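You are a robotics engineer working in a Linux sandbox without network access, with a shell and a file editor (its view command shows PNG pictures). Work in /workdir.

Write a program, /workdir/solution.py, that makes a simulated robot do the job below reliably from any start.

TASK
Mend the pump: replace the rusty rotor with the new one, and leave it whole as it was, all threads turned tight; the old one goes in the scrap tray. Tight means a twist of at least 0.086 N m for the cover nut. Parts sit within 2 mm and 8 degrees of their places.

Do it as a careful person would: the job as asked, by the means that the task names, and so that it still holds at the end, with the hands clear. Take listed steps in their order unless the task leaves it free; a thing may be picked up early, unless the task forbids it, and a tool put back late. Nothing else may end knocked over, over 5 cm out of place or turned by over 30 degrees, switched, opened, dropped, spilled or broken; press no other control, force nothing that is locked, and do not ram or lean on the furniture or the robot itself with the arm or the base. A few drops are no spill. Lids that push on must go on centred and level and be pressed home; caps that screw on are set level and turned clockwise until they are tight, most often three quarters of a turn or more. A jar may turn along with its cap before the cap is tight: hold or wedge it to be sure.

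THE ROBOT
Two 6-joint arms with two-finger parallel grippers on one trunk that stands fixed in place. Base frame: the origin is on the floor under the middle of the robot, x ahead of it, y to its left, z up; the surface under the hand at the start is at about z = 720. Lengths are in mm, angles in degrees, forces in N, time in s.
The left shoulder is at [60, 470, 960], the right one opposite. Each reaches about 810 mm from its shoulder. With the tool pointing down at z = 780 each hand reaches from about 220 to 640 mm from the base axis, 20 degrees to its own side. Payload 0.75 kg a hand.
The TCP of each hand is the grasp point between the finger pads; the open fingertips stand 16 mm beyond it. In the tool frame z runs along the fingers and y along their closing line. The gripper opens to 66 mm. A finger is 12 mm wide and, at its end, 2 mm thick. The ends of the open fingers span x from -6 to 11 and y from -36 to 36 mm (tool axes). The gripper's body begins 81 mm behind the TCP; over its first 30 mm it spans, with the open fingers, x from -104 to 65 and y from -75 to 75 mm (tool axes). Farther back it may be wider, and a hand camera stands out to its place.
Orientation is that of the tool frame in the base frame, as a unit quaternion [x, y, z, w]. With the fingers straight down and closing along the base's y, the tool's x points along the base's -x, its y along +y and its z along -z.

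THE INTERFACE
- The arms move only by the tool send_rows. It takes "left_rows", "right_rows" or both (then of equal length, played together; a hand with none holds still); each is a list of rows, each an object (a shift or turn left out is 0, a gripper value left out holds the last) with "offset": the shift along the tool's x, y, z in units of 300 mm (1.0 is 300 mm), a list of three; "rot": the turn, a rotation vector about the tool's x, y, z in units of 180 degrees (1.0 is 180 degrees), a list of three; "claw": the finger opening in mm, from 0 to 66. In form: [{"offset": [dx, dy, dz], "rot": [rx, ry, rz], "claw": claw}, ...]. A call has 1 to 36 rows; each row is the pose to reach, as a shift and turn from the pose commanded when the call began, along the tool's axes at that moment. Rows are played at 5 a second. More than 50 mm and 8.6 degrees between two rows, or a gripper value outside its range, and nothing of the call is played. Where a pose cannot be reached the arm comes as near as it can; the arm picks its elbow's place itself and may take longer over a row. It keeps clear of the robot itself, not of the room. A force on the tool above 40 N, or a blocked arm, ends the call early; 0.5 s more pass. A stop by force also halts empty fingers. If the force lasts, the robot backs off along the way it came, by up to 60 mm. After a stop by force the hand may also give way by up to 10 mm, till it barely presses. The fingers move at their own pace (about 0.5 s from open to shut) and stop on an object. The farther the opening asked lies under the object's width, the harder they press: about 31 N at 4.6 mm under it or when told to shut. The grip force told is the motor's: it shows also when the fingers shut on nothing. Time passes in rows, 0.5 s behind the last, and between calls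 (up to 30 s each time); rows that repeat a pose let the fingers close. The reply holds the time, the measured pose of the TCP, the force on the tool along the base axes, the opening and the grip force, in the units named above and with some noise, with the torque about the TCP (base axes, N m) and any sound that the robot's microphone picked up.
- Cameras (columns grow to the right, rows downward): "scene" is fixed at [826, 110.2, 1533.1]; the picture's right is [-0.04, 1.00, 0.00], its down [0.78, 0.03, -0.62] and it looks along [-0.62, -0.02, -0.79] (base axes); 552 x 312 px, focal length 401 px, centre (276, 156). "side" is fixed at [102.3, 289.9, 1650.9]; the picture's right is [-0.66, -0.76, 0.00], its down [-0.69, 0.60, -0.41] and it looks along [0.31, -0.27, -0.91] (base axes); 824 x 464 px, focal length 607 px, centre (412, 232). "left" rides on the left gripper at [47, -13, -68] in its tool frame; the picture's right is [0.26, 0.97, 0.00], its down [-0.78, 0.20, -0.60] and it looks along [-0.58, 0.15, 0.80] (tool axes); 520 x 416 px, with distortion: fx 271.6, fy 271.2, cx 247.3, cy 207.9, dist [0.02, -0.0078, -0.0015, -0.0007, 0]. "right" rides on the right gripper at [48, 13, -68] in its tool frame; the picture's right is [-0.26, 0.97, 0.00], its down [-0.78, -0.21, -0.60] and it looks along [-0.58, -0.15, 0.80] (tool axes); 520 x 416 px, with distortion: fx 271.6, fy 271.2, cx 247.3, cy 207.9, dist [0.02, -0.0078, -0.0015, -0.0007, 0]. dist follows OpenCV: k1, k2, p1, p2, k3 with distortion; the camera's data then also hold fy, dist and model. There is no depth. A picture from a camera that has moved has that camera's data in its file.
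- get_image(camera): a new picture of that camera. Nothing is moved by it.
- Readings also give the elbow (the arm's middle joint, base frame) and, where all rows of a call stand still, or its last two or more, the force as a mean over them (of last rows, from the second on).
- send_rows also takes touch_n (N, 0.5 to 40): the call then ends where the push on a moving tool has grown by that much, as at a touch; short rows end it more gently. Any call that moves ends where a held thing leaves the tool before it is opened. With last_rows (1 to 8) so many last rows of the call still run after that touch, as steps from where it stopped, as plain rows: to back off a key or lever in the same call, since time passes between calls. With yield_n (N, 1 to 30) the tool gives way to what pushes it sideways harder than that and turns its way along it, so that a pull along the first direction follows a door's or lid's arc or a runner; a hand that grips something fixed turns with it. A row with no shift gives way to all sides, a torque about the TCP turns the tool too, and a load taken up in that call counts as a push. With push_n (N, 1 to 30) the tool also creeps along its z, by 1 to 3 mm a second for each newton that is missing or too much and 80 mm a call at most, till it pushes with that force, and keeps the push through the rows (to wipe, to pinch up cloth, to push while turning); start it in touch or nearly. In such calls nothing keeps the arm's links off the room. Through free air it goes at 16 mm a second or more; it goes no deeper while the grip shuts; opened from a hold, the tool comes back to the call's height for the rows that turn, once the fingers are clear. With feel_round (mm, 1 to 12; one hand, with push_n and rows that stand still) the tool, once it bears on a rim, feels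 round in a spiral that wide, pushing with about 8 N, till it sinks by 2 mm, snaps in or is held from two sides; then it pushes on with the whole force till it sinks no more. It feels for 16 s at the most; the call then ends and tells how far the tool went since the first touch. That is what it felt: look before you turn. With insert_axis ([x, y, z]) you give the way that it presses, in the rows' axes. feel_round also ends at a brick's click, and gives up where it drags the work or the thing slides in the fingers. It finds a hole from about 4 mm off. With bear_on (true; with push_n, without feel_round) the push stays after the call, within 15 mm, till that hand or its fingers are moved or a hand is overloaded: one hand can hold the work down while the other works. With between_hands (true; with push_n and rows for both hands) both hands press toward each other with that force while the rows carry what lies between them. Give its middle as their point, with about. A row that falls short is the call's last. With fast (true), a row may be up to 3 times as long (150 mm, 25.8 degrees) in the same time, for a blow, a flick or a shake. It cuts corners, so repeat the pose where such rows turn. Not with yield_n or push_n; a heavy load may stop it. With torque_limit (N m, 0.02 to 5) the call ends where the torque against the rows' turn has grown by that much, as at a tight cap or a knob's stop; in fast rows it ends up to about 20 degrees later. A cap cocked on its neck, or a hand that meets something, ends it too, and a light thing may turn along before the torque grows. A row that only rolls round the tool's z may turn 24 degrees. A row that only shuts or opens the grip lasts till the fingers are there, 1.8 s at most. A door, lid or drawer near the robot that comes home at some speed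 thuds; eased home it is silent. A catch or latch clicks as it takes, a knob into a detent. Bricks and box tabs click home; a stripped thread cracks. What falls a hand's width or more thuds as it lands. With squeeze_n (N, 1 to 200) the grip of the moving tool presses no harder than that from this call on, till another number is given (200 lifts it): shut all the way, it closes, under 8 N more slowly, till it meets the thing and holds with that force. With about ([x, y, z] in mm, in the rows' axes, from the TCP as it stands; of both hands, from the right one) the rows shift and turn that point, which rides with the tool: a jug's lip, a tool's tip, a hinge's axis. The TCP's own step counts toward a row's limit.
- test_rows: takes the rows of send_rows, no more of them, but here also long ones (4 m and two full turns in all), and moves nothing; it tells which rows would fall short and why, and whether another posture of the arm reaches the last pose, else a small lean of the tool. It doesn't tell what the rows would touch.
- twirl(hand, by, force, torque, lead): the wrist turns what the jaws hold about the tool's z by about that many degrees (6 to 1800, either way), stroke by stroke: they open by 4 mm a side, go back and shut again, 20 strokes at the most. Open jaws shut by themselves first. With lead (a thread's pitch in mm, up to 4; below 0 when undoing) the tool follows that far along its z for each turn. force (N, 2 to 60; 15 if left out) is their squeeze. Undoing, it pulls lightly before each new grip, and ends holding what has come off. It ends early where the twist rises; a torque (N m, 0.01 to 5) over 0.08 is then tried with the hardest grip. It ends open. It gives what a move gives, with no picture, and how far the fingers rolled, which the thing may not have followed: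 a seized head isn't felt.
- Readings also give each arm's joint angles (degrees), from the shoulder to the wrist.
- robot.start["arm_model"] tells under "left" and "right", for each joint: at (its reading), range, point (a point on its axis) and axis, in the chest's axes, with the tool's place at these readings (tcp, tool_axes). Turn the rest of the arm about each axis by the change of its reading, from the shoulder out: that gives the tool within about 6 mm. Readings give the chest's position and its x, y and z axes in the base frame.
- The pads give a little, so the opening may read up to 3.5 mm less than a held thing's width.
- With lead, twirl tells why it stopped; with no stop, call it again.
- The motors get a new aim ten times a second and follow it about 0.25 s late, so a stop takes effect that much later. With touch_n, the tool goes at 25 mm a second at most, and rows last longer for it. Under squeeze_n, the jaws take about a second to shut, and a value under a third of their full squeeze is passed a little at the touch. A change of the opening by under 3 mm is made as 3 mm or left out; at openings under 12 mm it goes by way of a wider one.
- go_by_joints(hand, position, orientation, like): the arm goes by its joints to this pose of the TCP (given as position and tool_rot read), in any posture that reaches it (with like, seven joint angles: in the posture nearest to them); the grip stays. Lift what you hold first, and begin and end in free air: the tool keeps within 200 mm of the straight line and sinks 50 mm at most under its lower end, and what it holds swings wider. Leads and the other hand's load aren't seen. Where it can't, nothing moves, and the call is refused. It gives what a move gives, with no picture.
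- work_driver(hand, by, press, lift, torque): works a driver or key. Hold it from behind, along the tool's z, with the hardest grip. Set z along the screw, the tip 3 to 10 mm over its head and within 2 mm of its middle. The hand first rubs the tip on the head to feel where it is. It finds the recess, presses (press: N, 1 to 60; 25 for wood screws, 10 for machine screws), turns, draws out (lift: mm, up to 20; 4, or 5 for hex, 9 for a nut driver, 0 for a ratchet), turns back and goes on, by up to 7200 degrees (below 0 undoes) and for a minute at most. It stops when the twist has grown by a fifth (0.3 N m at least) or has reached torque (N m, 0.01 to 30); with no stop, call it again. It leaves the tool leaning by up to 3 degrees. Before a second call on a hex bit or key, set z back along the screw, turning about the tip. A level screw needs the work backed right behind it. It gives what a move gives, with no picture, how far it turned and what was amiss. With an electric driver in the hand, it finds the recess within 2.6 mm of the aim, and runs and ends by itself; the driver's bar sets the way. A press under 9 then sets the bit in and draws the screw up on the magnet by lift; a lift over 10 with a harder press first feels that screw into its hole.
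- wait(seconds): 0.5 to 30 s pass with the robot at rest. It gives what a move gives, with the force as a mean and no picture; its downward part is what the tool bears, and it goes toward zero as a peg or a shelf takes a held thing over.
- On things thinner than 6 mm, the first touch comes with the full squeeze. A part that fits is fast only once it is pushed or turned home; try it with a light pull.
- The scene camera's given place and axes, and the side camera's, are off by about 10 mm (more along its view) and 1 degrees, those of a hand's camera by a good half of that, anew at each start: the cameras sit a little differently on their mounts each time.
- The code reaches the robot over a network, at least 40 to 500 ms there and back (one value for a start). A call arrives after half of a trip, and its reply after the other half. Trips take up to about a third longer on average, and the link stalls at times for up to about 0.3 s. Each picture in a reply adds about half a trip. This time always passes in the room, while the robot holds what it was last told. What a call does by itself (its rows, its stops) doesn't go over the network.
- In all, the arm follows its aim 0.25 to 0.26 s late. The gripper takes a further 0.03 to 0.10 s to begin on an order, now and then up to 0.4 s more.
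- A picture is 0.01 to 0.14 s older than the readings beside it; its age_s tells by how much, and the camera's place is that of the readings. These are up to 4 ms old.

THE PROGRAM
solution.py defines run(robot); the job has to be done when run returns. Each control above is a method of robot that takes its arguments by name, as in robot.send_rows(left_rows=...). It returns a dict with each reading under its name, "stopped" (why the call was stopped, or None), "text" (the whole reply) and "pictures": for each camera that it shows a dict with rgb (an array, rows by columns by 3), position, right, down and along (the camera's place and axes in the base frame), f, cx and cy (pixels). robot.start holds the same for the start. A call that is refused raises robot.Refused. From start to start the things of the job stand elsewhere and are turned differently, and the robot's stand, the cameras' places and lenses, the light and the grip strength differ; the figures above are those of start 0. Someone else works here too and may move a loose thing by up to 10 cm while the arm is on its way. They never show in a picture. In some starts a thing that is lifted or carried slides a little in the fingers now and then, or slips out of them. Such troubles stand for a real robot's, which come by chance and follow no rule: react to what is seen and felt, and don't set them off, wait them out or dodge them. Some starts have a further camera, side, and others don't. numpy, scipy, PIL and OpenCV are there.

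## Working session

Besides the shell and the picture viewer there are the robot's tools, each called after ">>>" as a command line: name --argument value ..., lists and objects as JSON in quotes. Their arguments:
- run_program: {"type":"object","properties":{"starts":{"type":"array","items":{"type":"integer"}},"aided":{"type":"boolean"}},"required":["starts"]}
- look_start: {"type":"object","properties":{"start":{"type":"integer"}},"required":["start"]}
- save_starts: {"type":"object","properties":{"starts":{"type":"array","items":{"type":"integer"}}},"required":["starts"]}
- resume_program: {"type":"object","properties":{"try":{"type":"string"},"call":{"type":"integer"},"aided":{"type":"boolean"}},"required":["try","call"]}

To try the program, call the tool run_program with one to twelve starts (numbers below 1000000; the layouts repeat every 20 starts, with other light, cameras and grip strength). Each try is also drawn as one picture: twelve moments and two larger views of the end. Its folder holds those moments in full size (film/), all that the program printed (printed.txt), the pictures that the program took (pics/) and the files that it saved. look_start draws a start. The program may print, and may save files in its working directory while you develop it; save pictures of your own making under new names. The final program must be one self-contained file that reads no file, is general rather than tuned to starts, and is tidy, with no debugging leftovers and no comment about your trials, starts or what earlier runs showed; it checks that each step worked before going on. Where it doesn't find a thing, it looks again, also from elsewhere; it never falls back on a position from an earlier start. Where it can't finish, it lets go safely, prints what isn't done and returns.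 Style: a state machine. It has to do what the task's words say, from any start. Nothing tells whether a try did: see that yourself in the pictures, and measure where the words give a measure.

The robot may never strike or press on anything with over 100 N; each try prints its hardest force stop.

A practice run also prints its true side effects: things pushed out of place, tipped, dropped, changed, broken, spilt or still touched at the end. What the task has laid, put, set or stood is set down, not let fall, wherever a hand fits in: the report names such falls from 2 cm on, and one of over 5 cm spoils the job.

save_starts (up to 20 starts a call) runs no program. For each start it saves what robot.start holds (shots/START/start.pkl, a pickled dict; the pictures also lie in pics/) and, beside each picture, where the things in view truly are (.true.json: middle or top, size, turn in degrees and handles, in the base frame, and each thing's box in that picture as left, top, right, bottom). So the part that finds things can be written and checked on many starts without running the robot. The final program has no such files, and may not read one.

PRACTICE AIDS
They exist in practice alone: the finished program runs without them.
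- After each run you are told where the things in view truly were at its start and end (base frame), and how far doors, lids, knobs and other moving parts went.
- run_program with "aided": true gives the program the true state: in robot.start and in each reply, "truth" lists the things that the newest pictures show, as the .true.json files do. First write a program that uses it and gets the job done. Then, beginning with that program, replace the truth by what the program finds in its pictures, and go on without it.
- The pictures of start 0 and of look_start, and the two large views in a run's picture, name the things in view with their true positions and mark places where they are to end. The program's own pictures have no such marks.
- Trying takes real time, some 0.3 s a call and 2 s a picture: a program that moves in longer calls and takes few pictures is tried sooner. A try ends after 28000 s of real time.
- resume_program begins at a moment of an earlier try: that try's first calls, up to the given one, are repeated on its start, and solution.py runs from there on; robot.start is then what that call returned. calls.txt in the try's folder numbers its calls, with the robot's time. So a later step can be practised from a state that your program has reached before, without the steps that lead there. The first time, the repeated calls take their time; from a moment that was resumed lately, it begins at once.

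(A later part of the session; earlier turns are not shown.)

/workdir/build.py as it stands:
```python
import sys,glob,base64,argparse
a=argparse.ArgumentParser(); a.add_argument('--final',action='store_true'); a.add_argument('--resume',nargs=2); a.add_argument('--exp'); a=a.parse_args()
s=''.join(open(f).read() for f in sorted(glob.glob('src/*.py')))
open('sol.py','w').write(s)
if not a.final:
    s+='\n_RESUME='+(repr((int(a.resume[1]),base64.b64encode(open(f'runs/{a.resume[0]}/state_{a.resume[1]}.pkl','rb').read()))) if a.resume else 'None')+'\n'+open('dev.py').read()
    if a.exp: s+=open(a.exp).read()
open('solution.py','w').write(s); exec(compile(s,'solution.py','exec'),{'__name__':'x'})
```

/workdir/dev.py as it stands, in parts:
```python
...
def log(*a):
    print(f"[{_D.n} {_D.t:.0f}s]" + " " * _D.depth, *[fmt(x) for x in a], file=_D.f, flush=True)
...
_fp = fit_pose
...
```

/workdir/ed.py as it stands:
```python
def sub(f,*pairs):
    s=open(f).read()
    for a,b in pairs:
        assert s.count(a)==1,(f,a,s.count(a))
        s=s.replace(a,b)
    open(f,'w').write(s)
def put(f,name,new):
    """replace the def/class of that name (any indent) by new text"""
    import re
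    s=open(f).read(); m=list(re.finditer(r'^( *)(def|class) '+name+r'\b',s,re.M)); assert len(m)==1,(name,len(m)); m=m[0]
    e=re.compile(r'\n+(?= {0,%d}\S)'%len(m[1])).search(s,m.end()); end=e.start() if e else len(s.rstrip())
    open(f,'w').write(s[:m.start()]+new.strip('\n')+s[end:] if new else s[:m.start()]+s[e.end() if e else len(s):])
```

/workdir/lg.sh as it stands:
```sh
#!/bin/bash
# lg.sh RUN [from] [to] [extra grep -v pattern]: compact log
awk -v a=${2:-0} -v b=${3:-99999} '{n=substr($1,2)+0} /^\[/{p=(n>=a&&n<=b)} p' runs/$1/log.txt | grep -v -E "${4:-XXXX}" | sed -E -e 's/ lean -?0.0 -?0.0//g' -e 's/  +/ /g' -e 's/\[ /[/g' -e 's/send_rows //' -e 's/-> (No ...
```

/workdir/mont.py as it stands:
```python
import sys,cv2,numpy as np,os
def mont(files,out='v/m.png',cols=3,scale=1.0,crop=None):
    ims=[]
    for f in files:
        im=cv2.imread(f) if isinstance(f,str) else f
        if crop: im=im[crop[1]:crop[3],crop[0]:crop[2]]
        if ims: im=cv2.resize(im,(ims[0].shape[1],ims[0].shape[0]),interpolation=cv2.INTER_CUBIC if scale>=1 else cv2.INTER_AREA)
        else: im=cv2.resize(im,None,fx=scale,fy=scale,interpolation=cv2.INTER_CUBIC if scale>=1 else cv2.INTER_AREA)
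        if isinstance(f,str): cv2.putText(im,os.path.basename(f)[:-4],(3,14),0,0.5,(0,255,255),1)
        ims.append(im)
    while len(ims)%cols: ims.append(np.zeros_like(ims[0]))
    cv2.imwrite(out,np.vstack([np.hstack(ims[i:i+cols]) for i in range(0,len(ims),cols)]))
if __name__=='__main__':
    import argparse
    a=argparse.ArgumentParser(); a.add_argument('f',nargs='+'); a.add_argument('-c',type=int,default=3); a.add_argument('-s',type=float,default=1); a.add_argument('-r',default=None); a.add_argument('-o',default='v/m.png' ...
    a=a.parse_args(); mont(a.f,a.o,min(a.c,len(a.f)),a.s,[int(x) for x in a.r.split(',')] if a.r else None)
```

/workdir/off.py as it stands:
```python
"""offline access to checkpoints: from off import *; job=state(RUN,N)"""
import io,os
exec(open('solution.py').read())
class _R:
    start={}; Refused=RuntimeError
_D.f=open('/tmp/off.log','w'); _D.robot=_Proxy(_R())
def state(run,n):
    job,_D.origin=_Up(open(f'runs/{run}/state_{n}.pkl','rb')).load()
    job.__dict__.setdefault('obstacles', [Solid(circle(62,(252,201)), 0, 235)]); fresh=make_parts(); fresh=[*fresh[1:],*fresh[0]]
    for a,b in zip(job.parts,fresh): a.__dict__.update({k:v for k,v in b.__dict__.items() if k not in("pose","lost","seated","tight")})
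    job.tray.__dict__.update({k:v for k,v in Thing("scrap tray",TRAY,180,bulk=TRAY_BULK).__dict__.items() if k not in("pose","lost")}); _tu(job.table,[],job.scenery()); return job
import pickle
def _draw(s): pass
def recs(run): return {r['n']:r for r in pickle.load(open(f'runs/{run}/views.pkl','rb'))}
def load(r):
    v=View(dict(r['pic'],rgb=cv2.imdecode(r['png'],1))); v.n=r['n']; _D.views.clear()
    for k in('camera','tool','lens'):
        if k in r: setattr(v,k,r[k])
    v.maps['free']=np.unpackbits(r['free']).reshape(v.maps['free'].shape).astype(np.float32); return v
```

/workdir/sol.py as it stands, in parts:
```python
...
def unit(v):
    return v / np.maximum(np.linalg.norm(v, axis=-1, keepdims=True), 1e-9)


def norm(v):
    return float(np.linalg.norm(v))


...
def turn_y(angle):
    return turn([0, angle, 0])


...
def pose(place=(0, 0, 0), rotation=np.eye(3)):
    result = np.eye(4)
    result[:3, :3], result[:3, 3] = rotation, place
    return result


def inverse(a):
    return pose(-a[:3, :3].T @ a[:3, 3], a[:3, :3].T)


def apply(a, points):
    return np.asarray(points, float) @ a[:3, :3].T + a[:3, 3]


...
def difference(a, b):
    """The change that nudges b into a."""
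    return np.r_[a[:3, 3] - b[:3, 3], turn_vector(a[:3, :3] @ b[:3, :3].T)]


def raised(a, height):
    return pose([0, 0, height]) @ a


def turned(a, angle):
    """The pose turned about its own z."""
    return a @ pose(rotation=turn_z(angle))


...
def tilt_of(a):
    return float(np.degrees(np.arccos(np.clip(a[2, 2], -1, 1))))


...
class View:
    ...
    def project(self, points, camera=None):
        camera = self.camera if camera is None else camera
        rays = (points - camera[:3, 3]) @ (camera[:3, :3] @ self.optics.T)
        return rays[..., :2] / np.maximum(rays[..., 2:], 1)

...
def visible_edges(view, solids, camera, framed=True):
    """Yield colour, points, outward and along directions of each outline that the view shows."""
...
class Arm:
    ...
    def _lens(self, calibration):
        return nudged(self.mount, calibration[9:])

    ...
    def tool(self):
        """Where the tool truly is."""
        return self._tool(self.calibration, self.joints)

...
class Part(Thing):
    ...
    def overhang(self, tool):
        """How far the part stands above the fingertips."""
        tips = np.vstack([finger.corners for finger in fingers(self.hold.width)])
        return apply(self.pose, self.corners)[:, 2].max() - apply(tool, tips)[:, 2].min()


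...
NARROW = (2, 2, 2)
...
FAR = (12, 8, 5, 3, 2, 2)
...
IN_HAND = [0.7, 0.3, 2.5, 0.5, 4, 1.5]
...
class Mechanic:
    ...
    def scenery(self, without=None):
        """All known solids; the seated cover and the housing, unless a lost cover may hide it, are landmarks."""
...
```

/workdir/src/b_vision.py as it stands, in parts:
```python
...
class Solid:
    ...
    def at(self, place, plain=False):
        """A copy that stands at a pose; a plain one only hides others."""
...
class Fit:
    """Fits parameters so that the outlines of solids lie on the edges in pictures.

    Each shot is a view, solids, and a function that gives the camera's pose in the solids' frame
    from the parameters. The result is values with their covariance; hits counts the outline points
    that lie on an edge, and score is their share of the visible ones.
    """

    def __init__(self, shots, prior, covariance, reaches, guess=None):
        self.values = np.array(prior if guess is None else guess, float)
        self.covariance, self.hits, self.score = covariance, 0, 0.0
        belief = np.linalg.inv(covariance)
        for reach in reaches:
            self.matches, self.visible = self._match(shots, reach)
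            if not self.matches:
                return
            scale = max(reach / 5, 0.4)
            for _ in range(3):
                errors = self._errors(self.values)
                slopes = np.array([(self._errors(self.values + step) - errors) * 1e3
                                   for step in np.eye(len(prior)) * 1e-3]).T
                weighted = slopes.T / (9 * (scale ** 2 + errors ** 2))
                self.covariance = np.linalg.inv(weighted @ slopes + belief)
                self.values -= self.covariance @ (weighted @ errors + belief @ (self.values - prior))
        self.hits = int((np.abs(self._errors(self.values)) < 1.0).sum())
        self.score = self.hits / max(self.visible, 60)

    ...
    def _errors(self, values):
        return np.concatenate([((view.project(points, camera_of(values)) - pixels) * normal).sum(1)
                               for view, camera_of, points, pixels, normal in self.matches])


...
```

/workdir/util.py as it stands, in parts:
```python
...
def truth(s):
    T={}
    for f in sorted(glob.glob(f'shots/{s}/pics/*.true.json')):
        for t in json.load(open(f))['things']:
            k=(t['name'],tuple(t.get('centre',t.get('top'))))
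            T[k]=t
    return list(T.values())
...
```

```bash
cd /workdir && W=150 ./lg.sh 055_start182 760 845 'correct|\. right|\. left|fit \[view[0-9]*\] [0-9]* [0-9.]* \[|sight |merit|props|best_views|is_gone|travel|roll|sight_held|route' | grep -E "TRUTH|new rotor|STATE|lift|lower|wiggle|insert|line_up" | awk '!(/^\[(760)/ && /posefit/)' | head -50
```

```text
[760 1437s] find new rotor [view754 view756 view758 view760] 25 -> True
[760 1437s] seek new rotor [view746 view748 view750 view752] -> [view754 view756 view758 view760]
[760 1437s] note_seated new rotor -> None
[760 1437s] === STATE fit_new_rotor
[763 1456s] posefit [view763] 121 0.65 <-100.4 5.1 18.4 yaw 109 lean 76.2 8.2 v> new rotor [-0.97 -0.04 -0. 0. 0.01 -1.37]
[763 1456s] sight_loose new rotor view763 [12 8 5 3 2 2] -> True
[765 1459s] posefit [view765] 113 0.61 <-100.3 5.5 18.4 yaw 110 lean 75.9 8.7 v> new rotor [0.1 0.41 -0.02 0.01 -0. 0.45]
[765 1459s] sight_loose new rotor view765 [6 4 2 2] -> True
[767 1462s] posefit [view767] 98 0.56 <-100.8 5.5 18.4 yaw 110 lean 75.9 8.7 v> new rotor [-0.51 -0.05 -0.01 0. 0. 0.06]
[767 1462s] reach_for left new rotor <-7.6 7.6 40.9 yaw -45 lean 41.6 -41.6> -> None
[770 1466s] grip left new rotor <-7.6 7.6 40.9 yaw -45 lean 41.6 -41.6> -> None
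[772 1468s] TRUTH rotor [-129. 2. 29.] y-92.0 t101
[772 1468s] posefit [view772] 70 0.49 <-100.8 6.6 36.0 yaw 110 lean 75.6 7.7 v> new rotor [-0.32 0.22 -1.03 0.25 1.04 0.7 ]
[772 1468s] take left new rotor <-7.6 7.6 40.9 yaw -45 lean 41.6 -41.6> -> None
[776 1479s] TRUTH rotor [-91. 173. 46.] y-10.0 t100
[776 1479s] posefit [view776] 82 0.58 <-92.7 203.4 52.9 yaw -169 lean -0.5 79.1 v> new rotor [0.03 -0.14 -0.15 -0.01 -0.5 -0.81]
[778 1482s] TRUTH rotor [-93. 175. 21.] y-11.0 t101
[778 1482s] posefit [view778] 87 0.61 <-93.9 205.5 27.9 yaw -169 lean 0.0 78.6 v> new rotor [0.05 -0.17 -0.2 -0.11 0.11 -0.14]
[782 1489s] lower left <-93.0 162.1 10.3 yaw -90 lean 0.1 9.8 v> across=3 at <-91.9 160.4 20.7 yaw -90 lean 0.2 9.8 v> press 0.47
[783 1489s] TRUTH rotor [-91. 172. 13.] y-11.0 t101
[783 1489s] posefit [view783] 85 0.60 <-92.0 202.4 19.8 yaw -168 lean -0.1 77.9 v> new rotor [-0.3 -0.24 -0.99 -0.07 1.05 -0.22]
[787 1496s] posefit [view787] 104 0.57 <-90.8 202.8 18.4 yaw -170 lean 1.1 78.9 v> new rotor [1.19 0.26 -0. -0. 0.01 -1.13]
[787 1496s] sight_loose new rotor view787 -> True
[792 1510s] posefit [view792] 130 0.71 <-91.9 203.1 18.4 yaw -169 lean -0.1 79.0 v> new rotor [-1.04 0.37 -0. 0. 0. 1.16]
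[792 1510s] sight_loose new rotor view792 [12 8 5 3 2 2] -> True
[794 1513s] posefit [view794] 146 0.71 <-92.2 203.2 18.4 yaw -169 lean -0.5 79.0 v> new rotor [-0.36 0.09 0.02 0. 0. 0.43]
[794 1513s] sight_loose new rotor view794 [6 4 2 2] -> True
[796 1516s] posefit [view796] 122 0.63 <-92.2 203.8 18.5 yaw -169 lean -0.2 79.0 v> new rotor [-0. 0.57 0.04 -0. 0.01 -0.29]
[796 1516s] reach_for left new rotor <-7.3 7.3 46.1 yaw 135 lean -37.8 37.8 v> -> None
[799 1520s] grip left new rotor <-7.3 7.3 46.1 yaw 135 lean -37.8 37.8 v> -> None
[801 1523s] TRUTH rotor [-91. 173. 28.] y-11.0 t101
[801 1523s] posefit [view801] 62 0.60 <-92.8 205.8 24.3 yaw -10 lean -0.9 -81.2> new rotor [0.22 0.18 2.14 0.3 3.84 1.38]
[801 1523s] take left new rotor <-7.3 7.3 46.1 yaw 135 lean -37.8 37.8 v> -> None
[805 1531s] TRUTH rotor [-91. 27. 67.] y43.0 t20
[805 1531s] posefit [view805] 51 0.57 <-92.0 22.0 33.3 yaw -44 lean 0.2 9.8> new rotor [0.12 -0.05 1.73 -0.14 1.57 -0.65]
[807 1535s] TRUTH rotor [-92. 30. 44.] y41.0 t29
[807 1535s] posefit [view807] 67 0.69 <-92.6 29.8 -11.3 yaw -45 lean 0.2 0.1> new rotor [0.12 -0.15 0.38 -0.03 -0.1 -0.49]
[813 1545s] lower left <-92.7 30.6 62.1 yaw 90 lean 0.4 30.5 v> across=3 -> False at <-93.2 30.4 61.7 yaw 90 lean 0.7 29.8 v> press -0.15
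[814 1545s] TRUTH rotor [-93. 30. 44.] y40.0 t30
[814 1545s] posefit [view814] 68 0.60 <-93.9 30.7 -10.5 yaw -29 lean 0.2 -0.7> new rotor [-0.07 0.05 0.1 -0.01 -0.01 0.1 ]
[814 1545s] touch_down left <-93.0 30.0 0.0 yaw -45> TROUBLE the new rotor doesn't come to stand at the right height
[814 1545s] set_down left <-93.0 30.0 0.0 yaw -45> TROUBLE the new rotor doesn't come to stand at the right height
[814 1545s] arrange new rotor [[<0.0 0.0 30.0 yaw 0> 0] [<0.0 0.0 30.0 yaw 90> 0] [<0.0 0.0 30.0 yaw 180> 0] [<0.0 0.0 30.0 yaw -90> 0]] True TROUBLE 
[814 1545s] fit_new_rotor TROUBLE the new rotor doesn't come to stand at the right height
[814 1545s] === STATE recover
[822 1559s] lift left 45 28 at <-93.1 30.8 107.6 yaw 90 lean 0.7 32.5 v> press -2.21
[822 1559s] === STATE check
[825 1563s] TRUTH rotor [0. 7. 154.] y17.0 t60
[827 1566s] TRUTH rotor [6. -2. 152.] y-75.0 t57
[829 1568s] TRUTH rotor [-2. -7. 152.] y-163.0 t52
```

```bash
cd /workdir; python show.py 055_start182 566 572 576 578 590 801 805 807 -c 4 -s 2 -r 150,80,345,280 >/dev/null; echo ok
```

```text
ok
```

View /workdir/v/m.png

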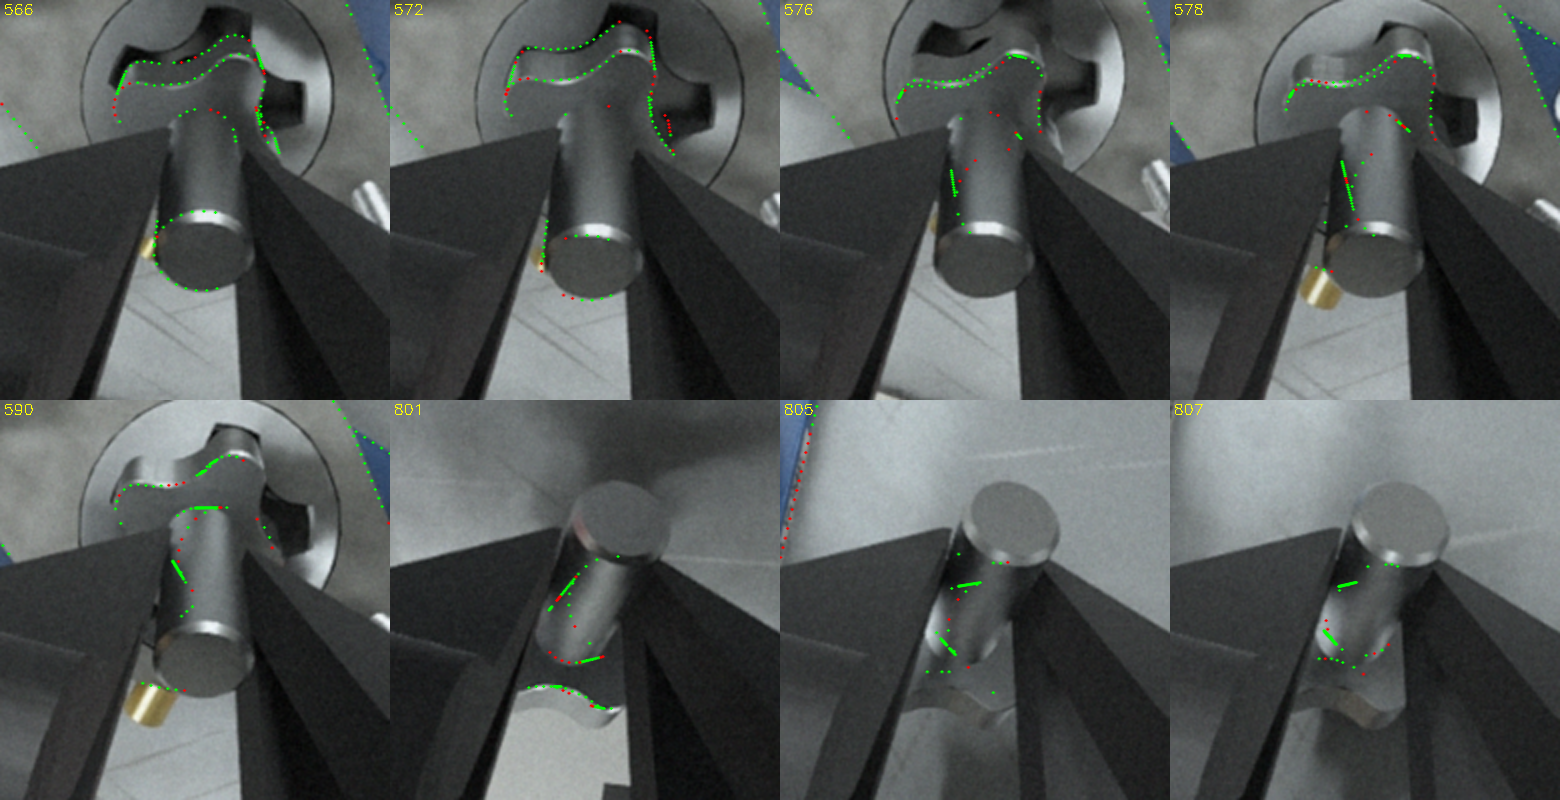

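```bash
cd /workdir && sed -n 1,50p dev.py; grep -m3 -n "sight_held\|array(3, 3)" runs/053_start182/log.txt | cut -c1-260; ls runs | awk -F_ '{print $1}' | uniq -c | tr '\n' ' '; for r in 030 031 035 036 040 044 053; do ls runs/${r}_*/views.pkl 2>/dev/null | wc -l; done; df -h . | tail -1
```

```text
# ================= development wrapper =================
import pickle as _pk, base64 as _b64, time as _time, traceback as _tb, re as _re
np.set_printoptions(precision=2, suppress=True, linewidth=220)
class _D: quiet = False; n = 0; f = None; views = []; t = 0; truth = None; depth = 0; fits = []; known = {}
def log(*a):
    print(f"[{_D.n} {_D.t:.0f}s]" + " " * _D.depth, *[fmt(x) for x in a], file=_D.f, flush=True)
def fmt(x):
    if isinstance(x, np.ndarray) and x.shape == (4, 4):
        z = x[:3, 2] * (1 if x[2, 2] > 0 else -1)
        return f"<{x[0,3]:.1f} {x[1,3]:.1f} {x[2,3]:.1f} yaw {yaw_of(x) if x[2,2]>0 else wrap(yaw_of(x)+180):.0f} lean {np.degrees(np.arcsin(z[0])):.1f} {np.degrees(np.arcsin(z[1])):.1f}{'' if x[2,2]>0 else ' v'}>"
    if isinstance(x, np.ndarray) and x.ndim > 1: return f"array{x.shape}"
    if isinstance(x, (float, np.floating)): return f"{x:.2f}"
    if isinstance(x, (list, tuple)): return "[" + " ".join(fmt(y) for y in x[:6]) + "]" if not (x and isinstance(x[0], Solid)) else "solids"
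    if isinstance(x, View): return f"view{getattr(x,'n','')}"
    if hasattr(x, "name"): return x.name
    if isinstance(x, Fit): return f"Fit({x.hits} {x.score:.2f})"
    return str(x) if isinstance(x, (str, np.ndarray, int, bool, np.bool_, dict, type(None))) else type(x).__name__
class _Proxy:
    def __init__(s, robot): s.r = robot; s.start = robot.start; s.Refused = robot.Refused
    def __getattr__(s, name):
        f = getattr(s.r, name)
        def call(**k):
            try: r = f(**k)
            except s.Refused as e: log("REFUSED", name, str(e)); raise
            _D.n += 1; _D.t = r.get("t", _D.t)
            if name == "get_image":
                r["pictures"][k["camera"]]["n"] = _D.n
                if r.get("truth"):
                    _D.truth = r["truth"]; o = _D.origin; _D.known.update({t['name']: t for t in r['truth']})
                    line = "; ".join(f"{t['name']} {np.array(t['centre'])-o} y{t['yaw']} t{t['tilt']}" for t in r["truth"] if t["name"] in ("rotor", "rusty rotor", "pump cover", "cover nut") or "ring" in t["name"] or "outer" in t["name"])
                    new = [p for p in line.split("; ") if p not in getattr(_D, "last", "")]
                    if new: log("   TRUTH", "; ".join(new))
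                    _D.last = line
            else:
                h = k.get("hand") or ("left" if "left_rows" in k else "right")
                ex = [l for l in r["text"].split("\n") if not l.startswith(("t:", "left_", "right_", "chest", "left joints", "right joints", "stops so far"))]
                if h + "_position" in r: log("   .", name, h, {a: b for a, b in k.items() if not a.endswith("rows") and a not in ("hand", "position", "orientation", "like")} or "", str(r[h + "_position"]), "F", str(r[h + "_contact_force"]), "T", str(r[h + "_torque"]), "w", r[h + "_width"], r[h + "_grasp_force"])
                if ex: log("   SAYS", " | ".join(ex))
            return r
        return call
def _trace(owner, name, extra=None):
    f = getattr(owner, name) if owner else globals()[name]
    def g(*a, **k):
        _D.depth += 1
        try: r = f(*a, **k)
        except Trouble as e: _D.depth -= 1; log(name, *a, "TROUBLE", str(e)); raise
        except Exception as e: _D.depth -= 1; log(name, "CRASH", _tb.format_exc()); raise
        _D.depth -= 1
        log(name, *a, *[f"{p}={fmt(q)}" for p, q in k.items()], "->", r if not isinstance(r, str) or len(r) < 60 else "", *(extra(*a) if extra else [])); return r
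437:[135 246s]    sight Job nut [view135] [0.70 0.30 2.50 0.50 4 1.50] [12 8 5 3 2 2] array(3, 3) [<0.9 46.6 83.7 yaw -92 lean -0.4 0.4>] -> True
438:[135 246s]   sight_held Job left -> view135
453:[140 254s]    sight Job nut [view140] [0.70 0.30 2.50 0.50 4 1.50] [12 8 5 3 2 2] array(3, 3) [<-92.6 92.6 34.4 yaw 90 lean -0.1 0.1>] -> True
      1 002       1 003       4 004       2 005       1 006       1 007       1 008       1 009       1 010       1 011       1 012       1 013       4 014       1 015       1 016      12 017       1 018       2 020      12 021       1 022      12 023      12 024       8 025       1 026      10 027       1 028       1 029      12 030      12 031       1 032       1 033       1 034      12 035      12 036       1 037      12 038       1 039      12 040       1 041       1 042       1 043      12 044       1 045       1 046       1 047       1 048       1 049       6 050       1 051       6 052      12 053       1 054       1 055 0
1
1
0
1
12
12
/dev/vda        252G   16G   67G  19% /
```

```bash
cd /workdir && cat > /tmp/e1.py <<'EOF'
from ed import *
sub('src/b_vision.py',
('''    that lie on an edge, and score is their share of the visible ones.
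''','''    that lie on an edge, score is their share of the visible ones, and extent is how many small patches
    of the pictures they fall into.
'''),
('''        self.covariance, self.hits, self.score = covariance, 0, 0.0
''','''        self.covariance, self.hits, self.score, self.extent = covariance, 0, 0.0, 0
'''),
('''        self.hits = int((np.abs(self._errors(self.values)) < 1.0).sum())
''','''        on_edge = np.abs(self._errors(self.values)) < 1.0
        self.hits = int(on_edge.sum())
        self.extent = len(np.unique(np.vstack([pixels for *_, pixels, _ in self.matches])[on_edge] // 5, axis=0))
'''))
EOF
python /tmp/e1.py && python build.py && cat > t74.py <<'EOF'
"""in-hand sightings of rotors/cover against the truth: all fits from all guesses are saved"""
exec(open("off.py").read())
import re,glob,sys,os
def unfmt(s):
    m=re.match(r'<(\S+) (\S+) (\S+) yaw (\S+) lean (\S+) ([^ >]+)( v)?>',s); x,y,z,yaw,a,b=map(float,m.groups()[:6]); v=bool(m[7])
    Z=np.sin(np.radians([a,b])); Z=np.r_[Z,np.sqrt(max(1-Z@Z,1e-6))]*(-1 if v else 1); h=np.radians(yaw+180*v)
    X=np.array([np.cos(h),np.sin(h),0]); X[2]=-(X@Z)/Z[2]; X=unit(X)
    return pose([x,y,z],np.c_[X,np.cross(Z,X),Z])
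TN={'new rotor':'rotor','rusty rotor':'rusty rotor','cover':'pump cover'}
PAD=pose([2.3,0,10.6])
for run in sys.argv[1:]:
    out=[]; R=recs(run); L=open(f'runs/{run}/log.txt').read().split('\n'); truth={}
    states=sorted(int(f.split('_')[-1][:-4]) for f in glob.glob(f'runs/{run}/state_*.pkl')); cur=None
    for i,l in enumerate(L):
        for nm,c,y,t in re.findall(r'(?:TRUTH|;) (pump cover|rotor|rusty rotor) \[([^\]]*)\] y(\S+) t(\d+)',l): truth[nm]=(np.array(c.split(),float),float(y),int(t))
        m=re.search(r'sight Job (new rotor|rusty rotor) \[view(\d+)\] \[0.70.*array\(3, 3\) \[(<[^>]*>)',l)
        if not m or 'sight_held' not in L[i+1]: continue
        n=int(m[2]); st=max([s for s in states if s<=n] or [states[0]])
        if st!=cur: job=state(run,st); cur=st
        part=job.new if m[1]=='new rotor' else job.old; arm=job.arms['left' in L[i+1]]
        v=load(R[n]); tool=v.camera@inverse(arm._lens(arm.calibration)); prior=unfmt(m[3]); part.pose=prior; grip=inverse(tool)@prior
        G=[(('slide',s),raised(prior,-s)) for s in np.arange(0,np.clip(part.overhang(tool)-3,1,25),7)]+[(('up',4),raised(prior,4))]
        for a in (-8,8,-16,16,-25,25):
            sw=tool@PAD@pose(rotation=turn_y(a))@inverse(PAD)@grip
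            G+=[(('yaw',a),turned(prior,a)),(('swing',a),sw),(('swingup',a),raised(sw,4))]
        others=job.scenery(part); F=[]
        for tag,g in G:
            for steps in [FAR]+[NARROW]*part.shiny:
                f=_fp([v],part.solids+[s.at(inverse(g),True) for s in others],g,IN_HAND,steps,tool[:3,:3])
                F.append((tag,f.hits,f.score,f.extent,apply(f.pose,part.centre),tilt_of(f.pose)))
        out.append(dict(run=run,n=n,name=m[1],truth=truth.get(TN[m[1]]),prior=(apply(prior,part.centre),tilt_of(prior)),fits=F,after_lower=any(' lower ' in x for x in L[i-8:i])))
    pickle.dump(out,open(f'/tmp/held_{run}.pkl','wb')); print(run,len(out),flush=True)
EOF
cat par.sh; time ./par.sh t74.py $(ls -d runs/044_* runs/053_* runs/054_* runs/055_* | xargs -n1 basename) 2>&1 | tail -30
```

```text
#!/bin/bash
# par.sh script args... : split args over two processes
export OMP_NUM_THREADS=1 OPENBLAS_NUM_THREADS=1; s=$1; shift; a=(); b=(); k=0
for x in "$@"; do if ((k++%2)); then b+=($x); else a+=($x); fi; done
python $s ${a[@]} > /tmp/a.txt 2>&1 & python $s ${b[@]} > /tmp/b.txt 2>&1; wait; cat /tmp/a.txt /tmp/b.txt
044_start156 13
044_start158 8
044_start160 8
044_start162 8
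044_start164 0
044_start166 8
053_start180 8
053_start182 16
053_start184 9
053_start186 9
053_start188 8
053_start190 8
054_start182 7
044_start157 8
044_start159 8
044_start161 8
044_start163 8
044_start165 10
044_start167 8
053_start181 8
053_start183 8
053_start185 8
053_start187 8
053_start189 8
053_start191 8
055_start182 45
real	2m35.923s
user	4m26.544s
sys	0m1.621s
```

```bash
cd /workdir && cat > t75.py <<'EOF'
import pickle,glob,numpy as np
S=[s for f in sorted(glob.glob('/tmp/held_*.pkl')) for s in pickle.load(open(f,'rb'))]
S=[s for s in S if s['truth'] is not None]
def err(s,c,t): return np.linalg.norm(c-s['truth'][0]),abs(t-s['truth'][2])
def pick(s,kinds,key):
    f=max((f for f in s['fits'] if f[0][0] in kinds),key=key)
    return (f[4],f[5],f) if f[2]>0.4 else (*s['prior'],f)
old=('slide','yaw'); allk=('slide','yaw','swing','swingup','up')
V={'v12':(old,lambda f:f[1]*f[2]),'old+ext':(old,lambda f:f[3]*f[2]),'all hits':(allk,lambda f:f[1]*f[2]),'all ext*s':(allk,lambda f:f[3]*f[2]),'all ext':(allk,lambda f:f[3]),
'all ext*s pen':(allk,lambda f:f[3]*f[2]*(0.8 if f[0][0] in('swing','swingup') else 1))}
good=[s for s in S if err(s,*s['prior'])[0]<6 or s['run']!='055_start182']
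print(len(S),len(good))
for k,(kinds,key) in V.items():
    E=np.array([err(s,*pick(s,kinds,key)[:2]) for s in good]); print(f'{k:14s}',np.percentile(E[:,0],[50,90,97]).round(2),np.percentile(E[:,1],[50,90,97]).round(2),'bad',((E[:,0]>3.5)|(E[:,1]>5)).sum())
for s in good:
    P=[pick(s,*v) for v in V.values()]; E=[err(s,*p[:2]) for p in P]
    if any(e[0]>3.5 or e[1]>5 for e in E): print(s['run'][-12:],s['n'],s['name'][:3],'t',s['truth'][2],'prior %.0f/%.0f'%err(s,*s['prior']),' | '.join('%.0f/%.0f s%.2f e%d'%(*e,p[2][2],p[2][3]) for e,p in zip(E,P)))
EOF
python t75.py
```

```text
253 227
v12            [1.27 2.34 4.05] [ 0.63  2.32 13.12] bad 18
old+ext        [1.3  2.34 3.83] [ 0.63  2.39 13.12] bad 18
all hits       [1.24 2.27 3.76] [ 0.7   2.59 11.25] bad 21
all ext*s      [1.24 2.27 3.59] [0.68 2.34 5.48] bad 14
all ext        [1.26 2.58 3.79] [0.69 2.31 3.95] bad 16
all ext*s pen  [1.26 2.27 3.65] [0.68 2.34 4.49] bad 14
044_start156 377 rus t 0 prior 2/0 2/0 s0.76 e44 | 2/0 s0.76 e44 | 1/1 s0.78 e43 | 1/1 s0.78 e43 | 4/2 s0.73 e45 | 1/1 s0.78 e43
044_start156 383 rus t 4 prior 3/4 4/3 s0.47 e34 | 4/3 s0.47 e34 | 4/3 s0.47 e34 | 4/3 s0.47 e34 | 4/3 s0.47 e34 | 4/3 s0.47 e34
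044_start156 463 new t 0 prior 1/1 1/1 s0.58 e40 | 1/1 s0.58 e40 | 1/9 s0.68 e38 | 1/9 s0.68 e38 | 1/1 s0.58 e40 | 1/1 s0.58 e40
044_start157 346 rus t 0 prior 1/0 1/1 s0.63 e37 | 1/1 s0.63 e37 | 2/13 s0.56 e21 | 1/1 s0.63 e37 | 1/1 s0.63 e37 | 1/1 s0.63 e37
044_start159 371 new t 0 prior 1/0 4/2 s0.72 e79 | 4/2 s0.72 e79 | 4/2 s0.72 e79 | 4/2 s0.72 e79 | 4/2 s0.72 e79 | 4/2 s0.72 e79
044_start162 378 new t 1 prior 1/1 1/0 s0.75 e63 | 1/0 s0.75 e65 | 1/0 s0.75 e63 | 1/0 s0.75 e65 | 4/0 s0.72 e67 | 1/0 s0.75 e65
044_start165 326 rus t 1 prior 3/1 2/0 s0.68 e37 | 2/0 s0.68 e37 | 2/0 s0.69 e37 | 2/0 s0.69 e37 | 4/0 s0.62 e39 | 2/0 s0.69 e37
044_start165 377 new t 6 prior 1/6 2/5 s0.45 e38 | 2/5 s0.45 e38 | 1/1 s0.64 e50 | 2/1 s0.64 e52 | 2/1 s0.64 e52 | 2/1 s0.64 e52
044_start165 394 new t 2 prior 5/0 4/1 s0.43 e25 | 4/1 s0.43 e25 | 1/1 s0.85 e51 | 1/1 s0.85 e51 | 1/1 s0.85 e51 | 1/1 s0.85 e51
053_start182 407 rus t 1 prior 0/0 0/0 s0.64 e36 | 4/2 s0.59 e39 | 0/0 s0.64 e36 | 4/2 s0.59 e39 | 4/2 s0.59 e39 | 4/2 s0.59 e39
053_start182 460 new t 13 prior 3/13 3/13 s0.34 e28 | 3/13 s0.36 e28 | 1/2 s0.48 e42 | 1/2 s0.48 e42 | 3/13 s0.32 e46 | 1/2 s0.48 e42
053_start182 464 new t 13 prior 4/13 4/13 s0.39 e30 | 4/13 s0.39 e30 | 4/4 s0.58 e32 | 1/3 s0.49 e46 | 1/3 s0.49 e46 | 1/3 s0.49 e46
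053_start182 468 new t 13 prior 5/13 5/13 s0.35 e29 | 5/13 s0.35 e29 | 1/2 s0.53 e45 | 1/2 s0.53 e45 | 1/2 s0.53 e45 | 1/2 s0.53 e45
053_start182 472 new t 18 prior 7/18 7/18 s0.39 e27 | 7/18 s0.39 e27 | 2/10 s0.51 e30 | 2/10 s0.51 e30 | 7/18 s0.27 e34 | 2/10 s0.51 e30
053_start182 478 new t 22 prior 11/22 11/22 s0.31 e21 | 11/22 s0.31 e21 | 9/4 s0.45 e28 | 9/4 s0.45 e28 | 11/22 s0.25 e30 | 9/4 s0.45 e28
053_start184 367 new t 1 prior 5/0 3/1 s0.61 e52 | 3/1 s0.61 e52 | 1/0 s0.65 e52 | 1/0 s0.65 e52 | 4/1 s0.60 e53 | 1/0 s0.65 e52
053_start188 331 rus t 0 prior 1/0 1/0 s0.69 e40 | 1/0 s0.69 e40 | 1/1 s0.70 e40 | 1/1 s0.70 e40 | 4/2 s0.65 e41 | 1/1 s0.70 e40
053_start189 347 rus t 0 prior 1/0 1/0 s0.72 e40 | 1/0 s0.72 e40 | 2/14 s0.61 e30 | 1/0 s0.72 e40 | 1/0 s0.72 e40 | 1/0 s0.72 e40
053_start189 353 rus t 0 prior 1/0 1/0 s0.64 e37 | 1/0 s0.64 e37 | 1/14 s0.63 e28 | 1/0 s0.64 e37 | 1/0 s0.64 e37 | 1/0 s0.64 e37
053_start189 388 new t 1 prior 1/1 4/1 s0.73 e59 | 2/0 s0.72 e61 | 4/1 s0.73 e59 | 2/0 s0.72 e61 | 2/0 s0.72 e61 | 2/0 s0.72 e61
053_start190 359 rus t 0 prior 1/1 1/0 s0.65 e35 | 1/0 s0.65 e35 | 2/14 s0.57 e23 | 1/0 s0.65 e35 | 1/0 s0.65 e35 | 1/0 s0.65 e35
053_start191 330 rus t 3 prior 1/3 2/2 s0.40 e26 | 2/2 s0.40 e26 | 4/1 s0.55 e29 | 4/1 s0.55 e29 | 1/7 s0.51 e30 | 4/1 s0.55 e29
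053_start191 332 rus t 3 prior 2/3 2/3 s0.38 e26 | 2/3 s0.38 e26 | 1/8 s0.56 e34 | 1/8 s0.56 e34 | 1/8 s0.56 e34 | 1/8 s0.56 e34
054_start182 466 new t 11 prior 2/11 4/8 s0.40 e38 | 2/11 s0.39 e41 | 1/9 s0.69 e44 | 1/9 s0.69 e44 | 1/2 s0.56 e50 | 1/9 s0.69 e44
054_start182 469 new t 7 prior 1/12 2/14 s0.62 e40 | 2/14 s0.62 e40 | 1/3 s0.65 e47 | 2/1 s0.61 e54 | 2/1 s0.61 e54 | 2/1 s0.61 e54
055_start182 572 new t 6 prior 1/6 2/5 s0.52 e37 | 2/5 s0.52 e37 | 2/2 s0.52 e48 | 2/2 s0.52 e48 | 1/2 s0.49 e49 | 5/4 s0.50 e41
055_start182 576 new t 5 prior 2/3 7/6 s0.52 e49 | 7/6 s0.52 e49 | 1/9 s0.61 e37 | 1/1 s0.56 e51 | 1/1 s0.56 e51 | 1/1 s0.56 e51
055_start182 578 new t 18 prior 1/18 2/16 s0.69 e41 | 2/16 s0.69 e41 | 6/11 s0.74 e32 | 2/2 s0.60 e59 | 2/2 s0.60 e59 | 2/2 s0.60 e59
055_start182 590 new t 19 prior 1/19 2/18 s0.55 e38 | 2/18 s0.55 e38 | 5/14 s0.68 e32 | 5/14 s0.68 e32 | 0/2 s0.50 e42 | 2/18 s0.55 e38
055_start182 638 new t 26 prior 1/0 5/2 s0.68 e39 | 5/2 s0.68 e39 | 5/2 s0.68 e39 | 5/2 s0.68 e39 | 5/2 s0.68 e39 | 5/2 s0.68 e39
055_start182 801 new t 101 prior 2/0 1/1 s0.63 e39 | 1/1 s0.63 e39 | 4/24 s0.60 e21 | 4/2 s0.60 e41 | 4/2 s0.60 e41 | 4/2 s0.60 e41
055_start182 805 new t 20 prior 3/20 9/19 s0.51 e23 | 4/19 s0.46 e26 | 4/10 s0.58 e17 | 3/19 s0.49 e27 | 3/2 s0.41 e31 | 3/19 s0.49 e27
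055_start182 807 new t 29 prior 3/29 24/29 s0.66 e17 | 24/29 s0.66 e17 | 24/29 s0.66 e17 | 3/21 s0.52 e24 | 3/29 s0.39 e28 | 24/29 s0.66 e17
```

```bash
cd /workdir && python - <<'EOF'
s=open('t74.py').read()
s=s.replace("F.append((tag,f.hits,f.score,f.extent,apply(f.pose,part.centre),tilt_of(f.pose)))",
"""cam=inverse(f.pose)@v.camera; E=list(visible_edges(v,part.solids+[s.at(inverse(g),True) for s in others],cam))
                px=np.vstack([v.project(p,cam) for _,p,_,_ in E]+[np.zeros((0,2))]); ve=len(np.unique(px//5,axis=0))
                F.append((tag,f.hits,f.score,f.extent,apply(f.pose,part.centre),tilt_of(f.pose),ve,norm(difference(f.pose,prior)[3:]),f.visible))""")
open('t74.py','w').write(s)
EOF
./par.sh t74.py $(ls -d runs/044_* runs/053_* runs/054_* runs/055_* | xargs -n1 basename) >/dev/null 2>&1; python - <<'EOF'
s=open('/workdir/t75.py').read()
a=s.index("V={"); b=s.index("good=")
s=s[:a]+"""sw=lambda f:f[0][0] in('swing','swingup')
V={'v12':(old,lambda f:f[1]*f[2]),
'ext*s pen':(allk,lambda f:f[3]*f[2]*(0.8 if sw(f) else 1)),
'e2/ve':(allk,lambda f:f[3]**2/max(f[6],40)),
'e2/ve pen':(allk,lambda f:f[3]**2/max(f[6],40)*(0.85 if sw(f) else 1)),
'e-ve/3':(allk,lambda f:f[3]-f[6]/3),
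'e^2*s':(allk,lambda f:f[3]**2*f[2]),
'e^1.5*s ang':(allk,lambda f:f[3]**1.5*f[2]*(1-f[7]/100)),
'e^2*s ang':(allk,lambda f:f[3]**2*f[2]*(1-f[7]/60))}
"""+s[b:]
s=s.replace("'%.0f/%.0f s%.2f e%d'%(*e,p[2][2],p[2][3])","'%2.0f/%2.0f'%e")
open('/workdir/t75.py','w').write(s)
EOF
python t75.py; python show.py 053_start191 328:334 -c 4 -s 2 -r 150,80,345,280 >/dev/null
```

```text
253 227
v12            [1.27 2.34 4.05] [ 0.63  2.32 13.12] bad 18
ext*s pen      [1.26 2.27 3.65] [0.68 2.34 4.49] bad 14
e2/ve          [1.22 2.34 3.7 ] [0.7  2.32 3.77] bad 15
e2/ve pen      [1.22 2.35 3.76] [0.7  2.31 3.38] bad 15
e-ve/3         [1.22 2.34 3.7 ] [0.7  2.32 3.77] bad 15
e^2*s          [1.22 2.34 3.69] [0.69 2.24 3.77] bad 14
e^1.5*s ang    [1.23 2.27 3.51] [0.68 2.31 3.93] bad 12
e^2*s ang      [1.24 2.33 3.63] [0.69 2.31 3.77] bad 14
044_start156 377 rus t 0 prior 2/0  2/ 0 |  1/ 1 |  4/ 2 |  4/ 2 |  4/ 2 |  4/ 2 |  2/ 0 |  2/ 0
044_start156 383 rus t 4 prior 3/4  4/ 3 |  4/ 3 |  4/ 3 |  4/ 3 |  4/ 3 |  4/ 3 |  4/ 3 |  4/ 3
044_start156 463 new t 0 prior 1/1  1/ 1 |  1/ 1 |  1/ 1 |  1/ 1 |  1/ 1 |  1/ 9 |  1/ 1 |  1/ 1
044_start159 371 new t 0 prior 1/0  4/ 2 |  4/ 2 |  4/ 2 |  4/ 2 |  4/ 2 |  4/ 2 |  4/ 2 |  4/ 2
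044_start162 378 new t 1 prior 1/1  1/ 0 |  1/ 0 |  4/ 0 |  4/ 0 |  4/ 0 |  4/ 0 |  1/ 0 |  4/ 0
044_start165 326 rus t 1 prior 3/1  2/ 0 |  2/ 0 |  4/ 0 |  4/ 0 |  4/ 0 |  4/ 0 |  2/ 0 |  4/ 0
044_start165 377 new t 6 prior 1/6  2/ 5 |  2/ 1 |  2/ 1 |  2/ 1 |  2/ 1 |  2/ 1 |  2/ 1 |  2/ 1
044_start165 394 new t 2 prior 5/0  4/ 1 |  1/ 1 |  1/ 1 |  1/ 1 |  1/ 1 |  1/ 1 |  1/ 1 |  1/ 1
053_start182 407 rus t 1 prior 0/0  0/ 0 |  4/ 2 |  4/ 2 |  4/ 2 |  4/ 2 |  4/ 2 |  4/ 2 |  4/ 2
053_start182 460 new t 13 prior 3/13  3/13 |  1/ 2 |  1/ 2 |  1/ 2 |  1/ 2 |  1/ 2 |  1/ 2 |  1/ 2
053_start182 464 new t 13 prior 4/13  4/13 |  1/ 3 |  1/ 3 |  1/ 3 |  1/ 3 |  1/ 3 |  1/ 3 |  1/ 3
053_start182 468 new t 13 prior 5/13  5/13 |  1/ 2 |  1/ 2 |  1/ 2 |  1/ 2 |  1/ 2 |  1/ 2 |  1/ 2
053_start182 472 new t 18 prior 7/18  7/18 |  2/10 |  7/ 2 |  7/ 2 |  7/ 2 |  2/10 |  2/10 |  2/10
053_start182 478 new t 22 prior 11/22 11/22 |  9/ 4 |  9/ 4 |  9/ 4 |  9/ 4 |  9/ 4 |  9/ 4 |  9/ 4
053_start189 388 new t 1 prior 1/1  4/ 1 |  2/ 0 |  2/ 0 |  2/ 0 |  2/ 0 |  2/ 0 |  2/ 0 |  2/ 0
053_start191 330 rus t 3 prior 1/3  2/ 2 |  4/ 1 |  1/ 7 |  4/ 1 |  1/ 7 |  4/ 1 |  4/ 1 |  4/ 1
053_start191 332 rus t 3 prior 2/3  2/ 3 |  1/ 8 |  1/ 8 |  1/ 8 |  1/ 8 |  1/ 8 |  1/ 8 |  1/ 8
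054_start182 466 new t 11 prior 2/11  4/ 8 |  1/ 9 |  1/ 2 |  1/ 2 |  1/ 2 |  1/ 2 |  1/ 2 |  1/ 2
054_start182 469 new t 7 prior 1/12  2/14 |  2/ 1 |  2/ 1 |  2/ 1 |  2/ 1 |  2/ 1 |  2/ 1 |  2/ 1
055_start182 572 new t 6 prior 1/6  2/ 5 |  5/ 4 |  1/ 2 |  1/ 2 |  1/ 2 |  2/ 2 |  2/ 2 |  2/ 2
055_start182 576 new t 5 prior 2/3  7/ 6 |  1/ 1 |  1/ 1 |  1/ 1 |  1/ 1 |  1/ 1 |  1/ 1 |  1/ 1
055_start182 578 new t 18 prior 1/18  2/16 |  2/ 2 |  2/ 2 |  2/ 2 |  2/ 2 |  2/ 2 |  2/ 2 |  2/ 2
055_start182 590 new t 19 prior 1/19  2/18 |  2/18 |  2/18 |  2/18 |  2/18 |  0/ 2 |  2/18 |  2/18
055_start182 638 new t 26 prior 1/0  5/ 2 |  5/ 2 |  5/ 2 |  5/ 2 |  5/ 2 |  5/ 2 |  5/ 2 |  5/ 2
055_start182 801 new t 101 prior 2/0  1/ 1 |  4/ 2 |  4/ 2 |  4/ 2 |  4/ 2 |  4/ 2 |  4/ 2 |  4/ 2
055_start182 805 new t 20 prior 3/20  9/19 |  3/19 |  3/19 |  3/19 |  3/19 |  3/ 2 |  3/19 |  3/19
055_start182 807 new t 29 prior 3/29 24/29 | 24/29 |  3/21 |  3/21 |  3/21 |  3/29 |  3/21 |  3/21
```

View /workdir/v/m.png

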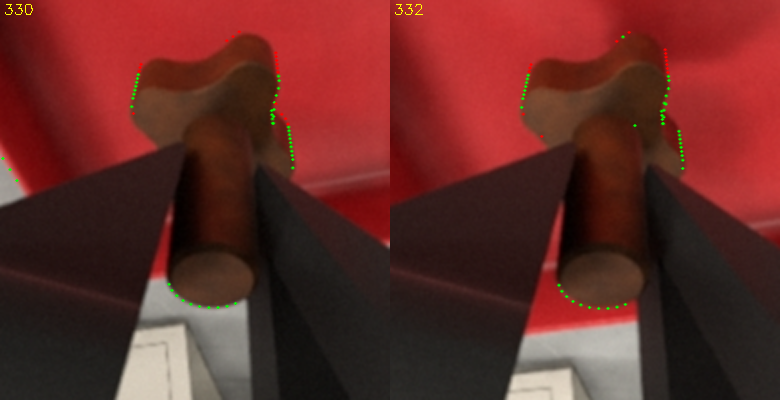

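```bash
cd /workdir && cat > t76.py <<'EOF'
import re,glob,sys,numpy as np
rows=[]; steps=[]
for f in sorted(glob.glob('runs/03[0-9]*/log.txt')+glob.glob('runs/04[0-4]*/log.txt')+glob.glob('runs/05[345]*/log.txt')):
    L=open(f).read().split('\n'); on=False
    for i,l in enumerate(L):
        if 'STATE' in l: on='fit_new_rotor' in l; ring=[]; est=None; seq=[]; phase=0; tr=None
        if not on: continue
        m=re.search(r'posefit \[view\d+\] \d+ (\S+) <(\S+) (\S+) 5[34]\.\d yaw (\S+) lean \S+ \S+> \[',l)
        if m: ring.append(tuple(map(float,m.groups())))
        m=re.search(r'posefit \[view\d+\] \d+ (\S+) <(\S+) (\S+) (\S+) yaw (\S+) lean (\S+) ([^ >]+)> new rotor',l)
        if m: est=list(map(float,m.groups()))
        m=re.search(r'(?:TRUTH|;) rotor \[([^\]]*)\] y(\S+) t(\d+)',l)
        if m: tr=m.groups()
        m=re.search(r'F \[(\S+), (\S+), (\S+)\] T .* w \S+ (\S+)',l)
        if m: F=float(m[3]); gf=float(m[4])
        m=re.search(r'settle (left|right) <(\S+) (\S+) (\S+) .* 0.50 2 .*at <(\S+) (\S+) (\S+) ',l)
        if m and phase==0: phase=1; z=float(m[7]); z0=float(m[4])-46.5; tr0=tr; hand=m[1]
        m=re.search(r'correct (left|right) <(\S+) (\S+) (\S+) .*at <(\S+) (\S+) (\S+) ',l)
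        if m and phase==1: seq.append((float(m[5])-float(m[2]),float(m[6])-float(m[3]),float(m[7])-z0,z-float(m[7]),F)); z=float(m[7])
        if phase==1 and ' lower ' in l: phase=2
        if phase==2 and 'sight_held' in l:
            phase=3; r=max(ring); caught=seq[-1][2]>34
            rows.append((caught,r[1],r[2]-3.2,gf))
            steps+=[(s[3],s[4]) for s in seq if not caught and s[2]>32]
            if caught: print(f.split('/')[1][-12:],hand[0],'g%.0f'%gf,'ring %.1f %.1f'%(r[1],r[2]-3.2),'t',tr0[2],'->',tr[2],' '.join('(%.1f %.1f z%.1f F%.0f)'%(s[0],s[1],s[2],s[4]) for s in seq[:5]))
R=np.array(rows); print(len(R),'ring ok',R[R[:,0]==0,1:].mean(0),R[R[:,0]==0,1:].std(0),'caught',R[R[:,0]==1,1:].mean(0),R[R[:,0]==1,1:].std(0))
S=np.array(steps); print(len(S),'slow',(S[:,0]<1.3).sum(),[(t,int(((S[:,0]<1.3)&(S[:,1]>t)).sum())) for t in (3,4,5,6,7,9)],np.percentile(S[:,1],[50,90,99]))
EOF
python t76.py
```

```text
030_start110 r g34 ring 0.2 -0.2 t 0 -> 6 (2.1 0.2 z44.6 F1) (1.7 -0.4 z43.8 F3) (1.5 -0.2 z43.8 F4) (0.5 -0.4 z43.6 F6) (-0.7 0.6 z42.6 F8)
031_start115 r g33 ring -0.4 0.2 t 1 -> 1 (0.1 0.4 z45.4 F7) (0.5 1.3 z45.1 F7) (0.1 0.8 z45.1 F8) (-0.1 0.7 z45.2 F8)
040_start149 r g21 ring -0.1 -0.1 t 1 -> 3 (-0.8 -1.4 z41.2 F3) (-0.4 -1.4 z41.2 F4) (0.4 -0.4 z40.6 F8) (1.0 0.2 z40.3 F9) (1.1 0.3 z40.2 F12)
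041_start150 r g26 ring 0.2 -0.2 t 1 -> 3 (0.0 -0.3 z43.4 F2) (0.4 0.7 z42.2 F3) (0.2 1.7 z41.3 F9) (0.0 1.9 z41.2 F6)
044_start165 r g24 ring -0.2 -0.1 t 1 -> 6 (0.8 2.3 z45.3 F0) (-0.2 1.3 z44.5 F5) (-0.6 0.6 z43.6 F9) (-0.7 0.1 z43.2 F9)
053_start182 r g23 ring 0.4 0.0 t 2 -> 13 (-0.3 0.3 z42.3 F4) (0.0 0.7 z42.0 F7) (3.4 1.9 z39.0 F12) (2.5 0.8 z39.3 F7) (-0.3 -0.4 z40.2 F5)
053_start184 r g32 ring -0.3 0.0 t 1 -> 1 (-0.3 -1.5 z41.5 F4) (0.3 -0.3 z40.9 F5) (1.2 1.9 z39.1 F7) (1.1 2.2 z38.8 F7) (1.0 1.9 z38.9 F8)
053_start186 r g32 ring -0.3 0.0 t 2 -> 4 (1.4 1.1 z45.6 F-1) (0.7 0.9 z44.6 F5) (0.6 0.9 z44.6 F9) (0.7 0.8 z44.6 F8) (0.5 0.6 z44.6 F9)
054_start182 r g23 ring 0.4 0.0 t 1 -> 11 (-0.3 -0.8 z43.0 F5) (0.0 -0.6 z42.9 F6) (2.1 1.0 z41.5 F11) (2.1 1.0 z41.5 F11) (0.8 0.1 z41.3 F10)
055_start182 l g23 ring -0.1 -0.2 t 0 -> 6 (-0.2 -1.6 z44.2 F4) (0.4 -1.1 z43.5 F9) (1.3 -0.4 z42.7 F11) (1.4 -0.1 z42.6 F9)
91 ring ok [-0.1617284  -0.07283951 30.17777778] [0.20340794 0.16025623 3.94082776] caught [-2.000e-02 -6.000e-02  2.702e+01] [0.28213472 0.12       4.7717502 ]
347 slow 63 [(3, 36), (4, 25), (5, 20), (6, 15), (7, 11), (9, 4)] [0.9   4.64  9.062]
```

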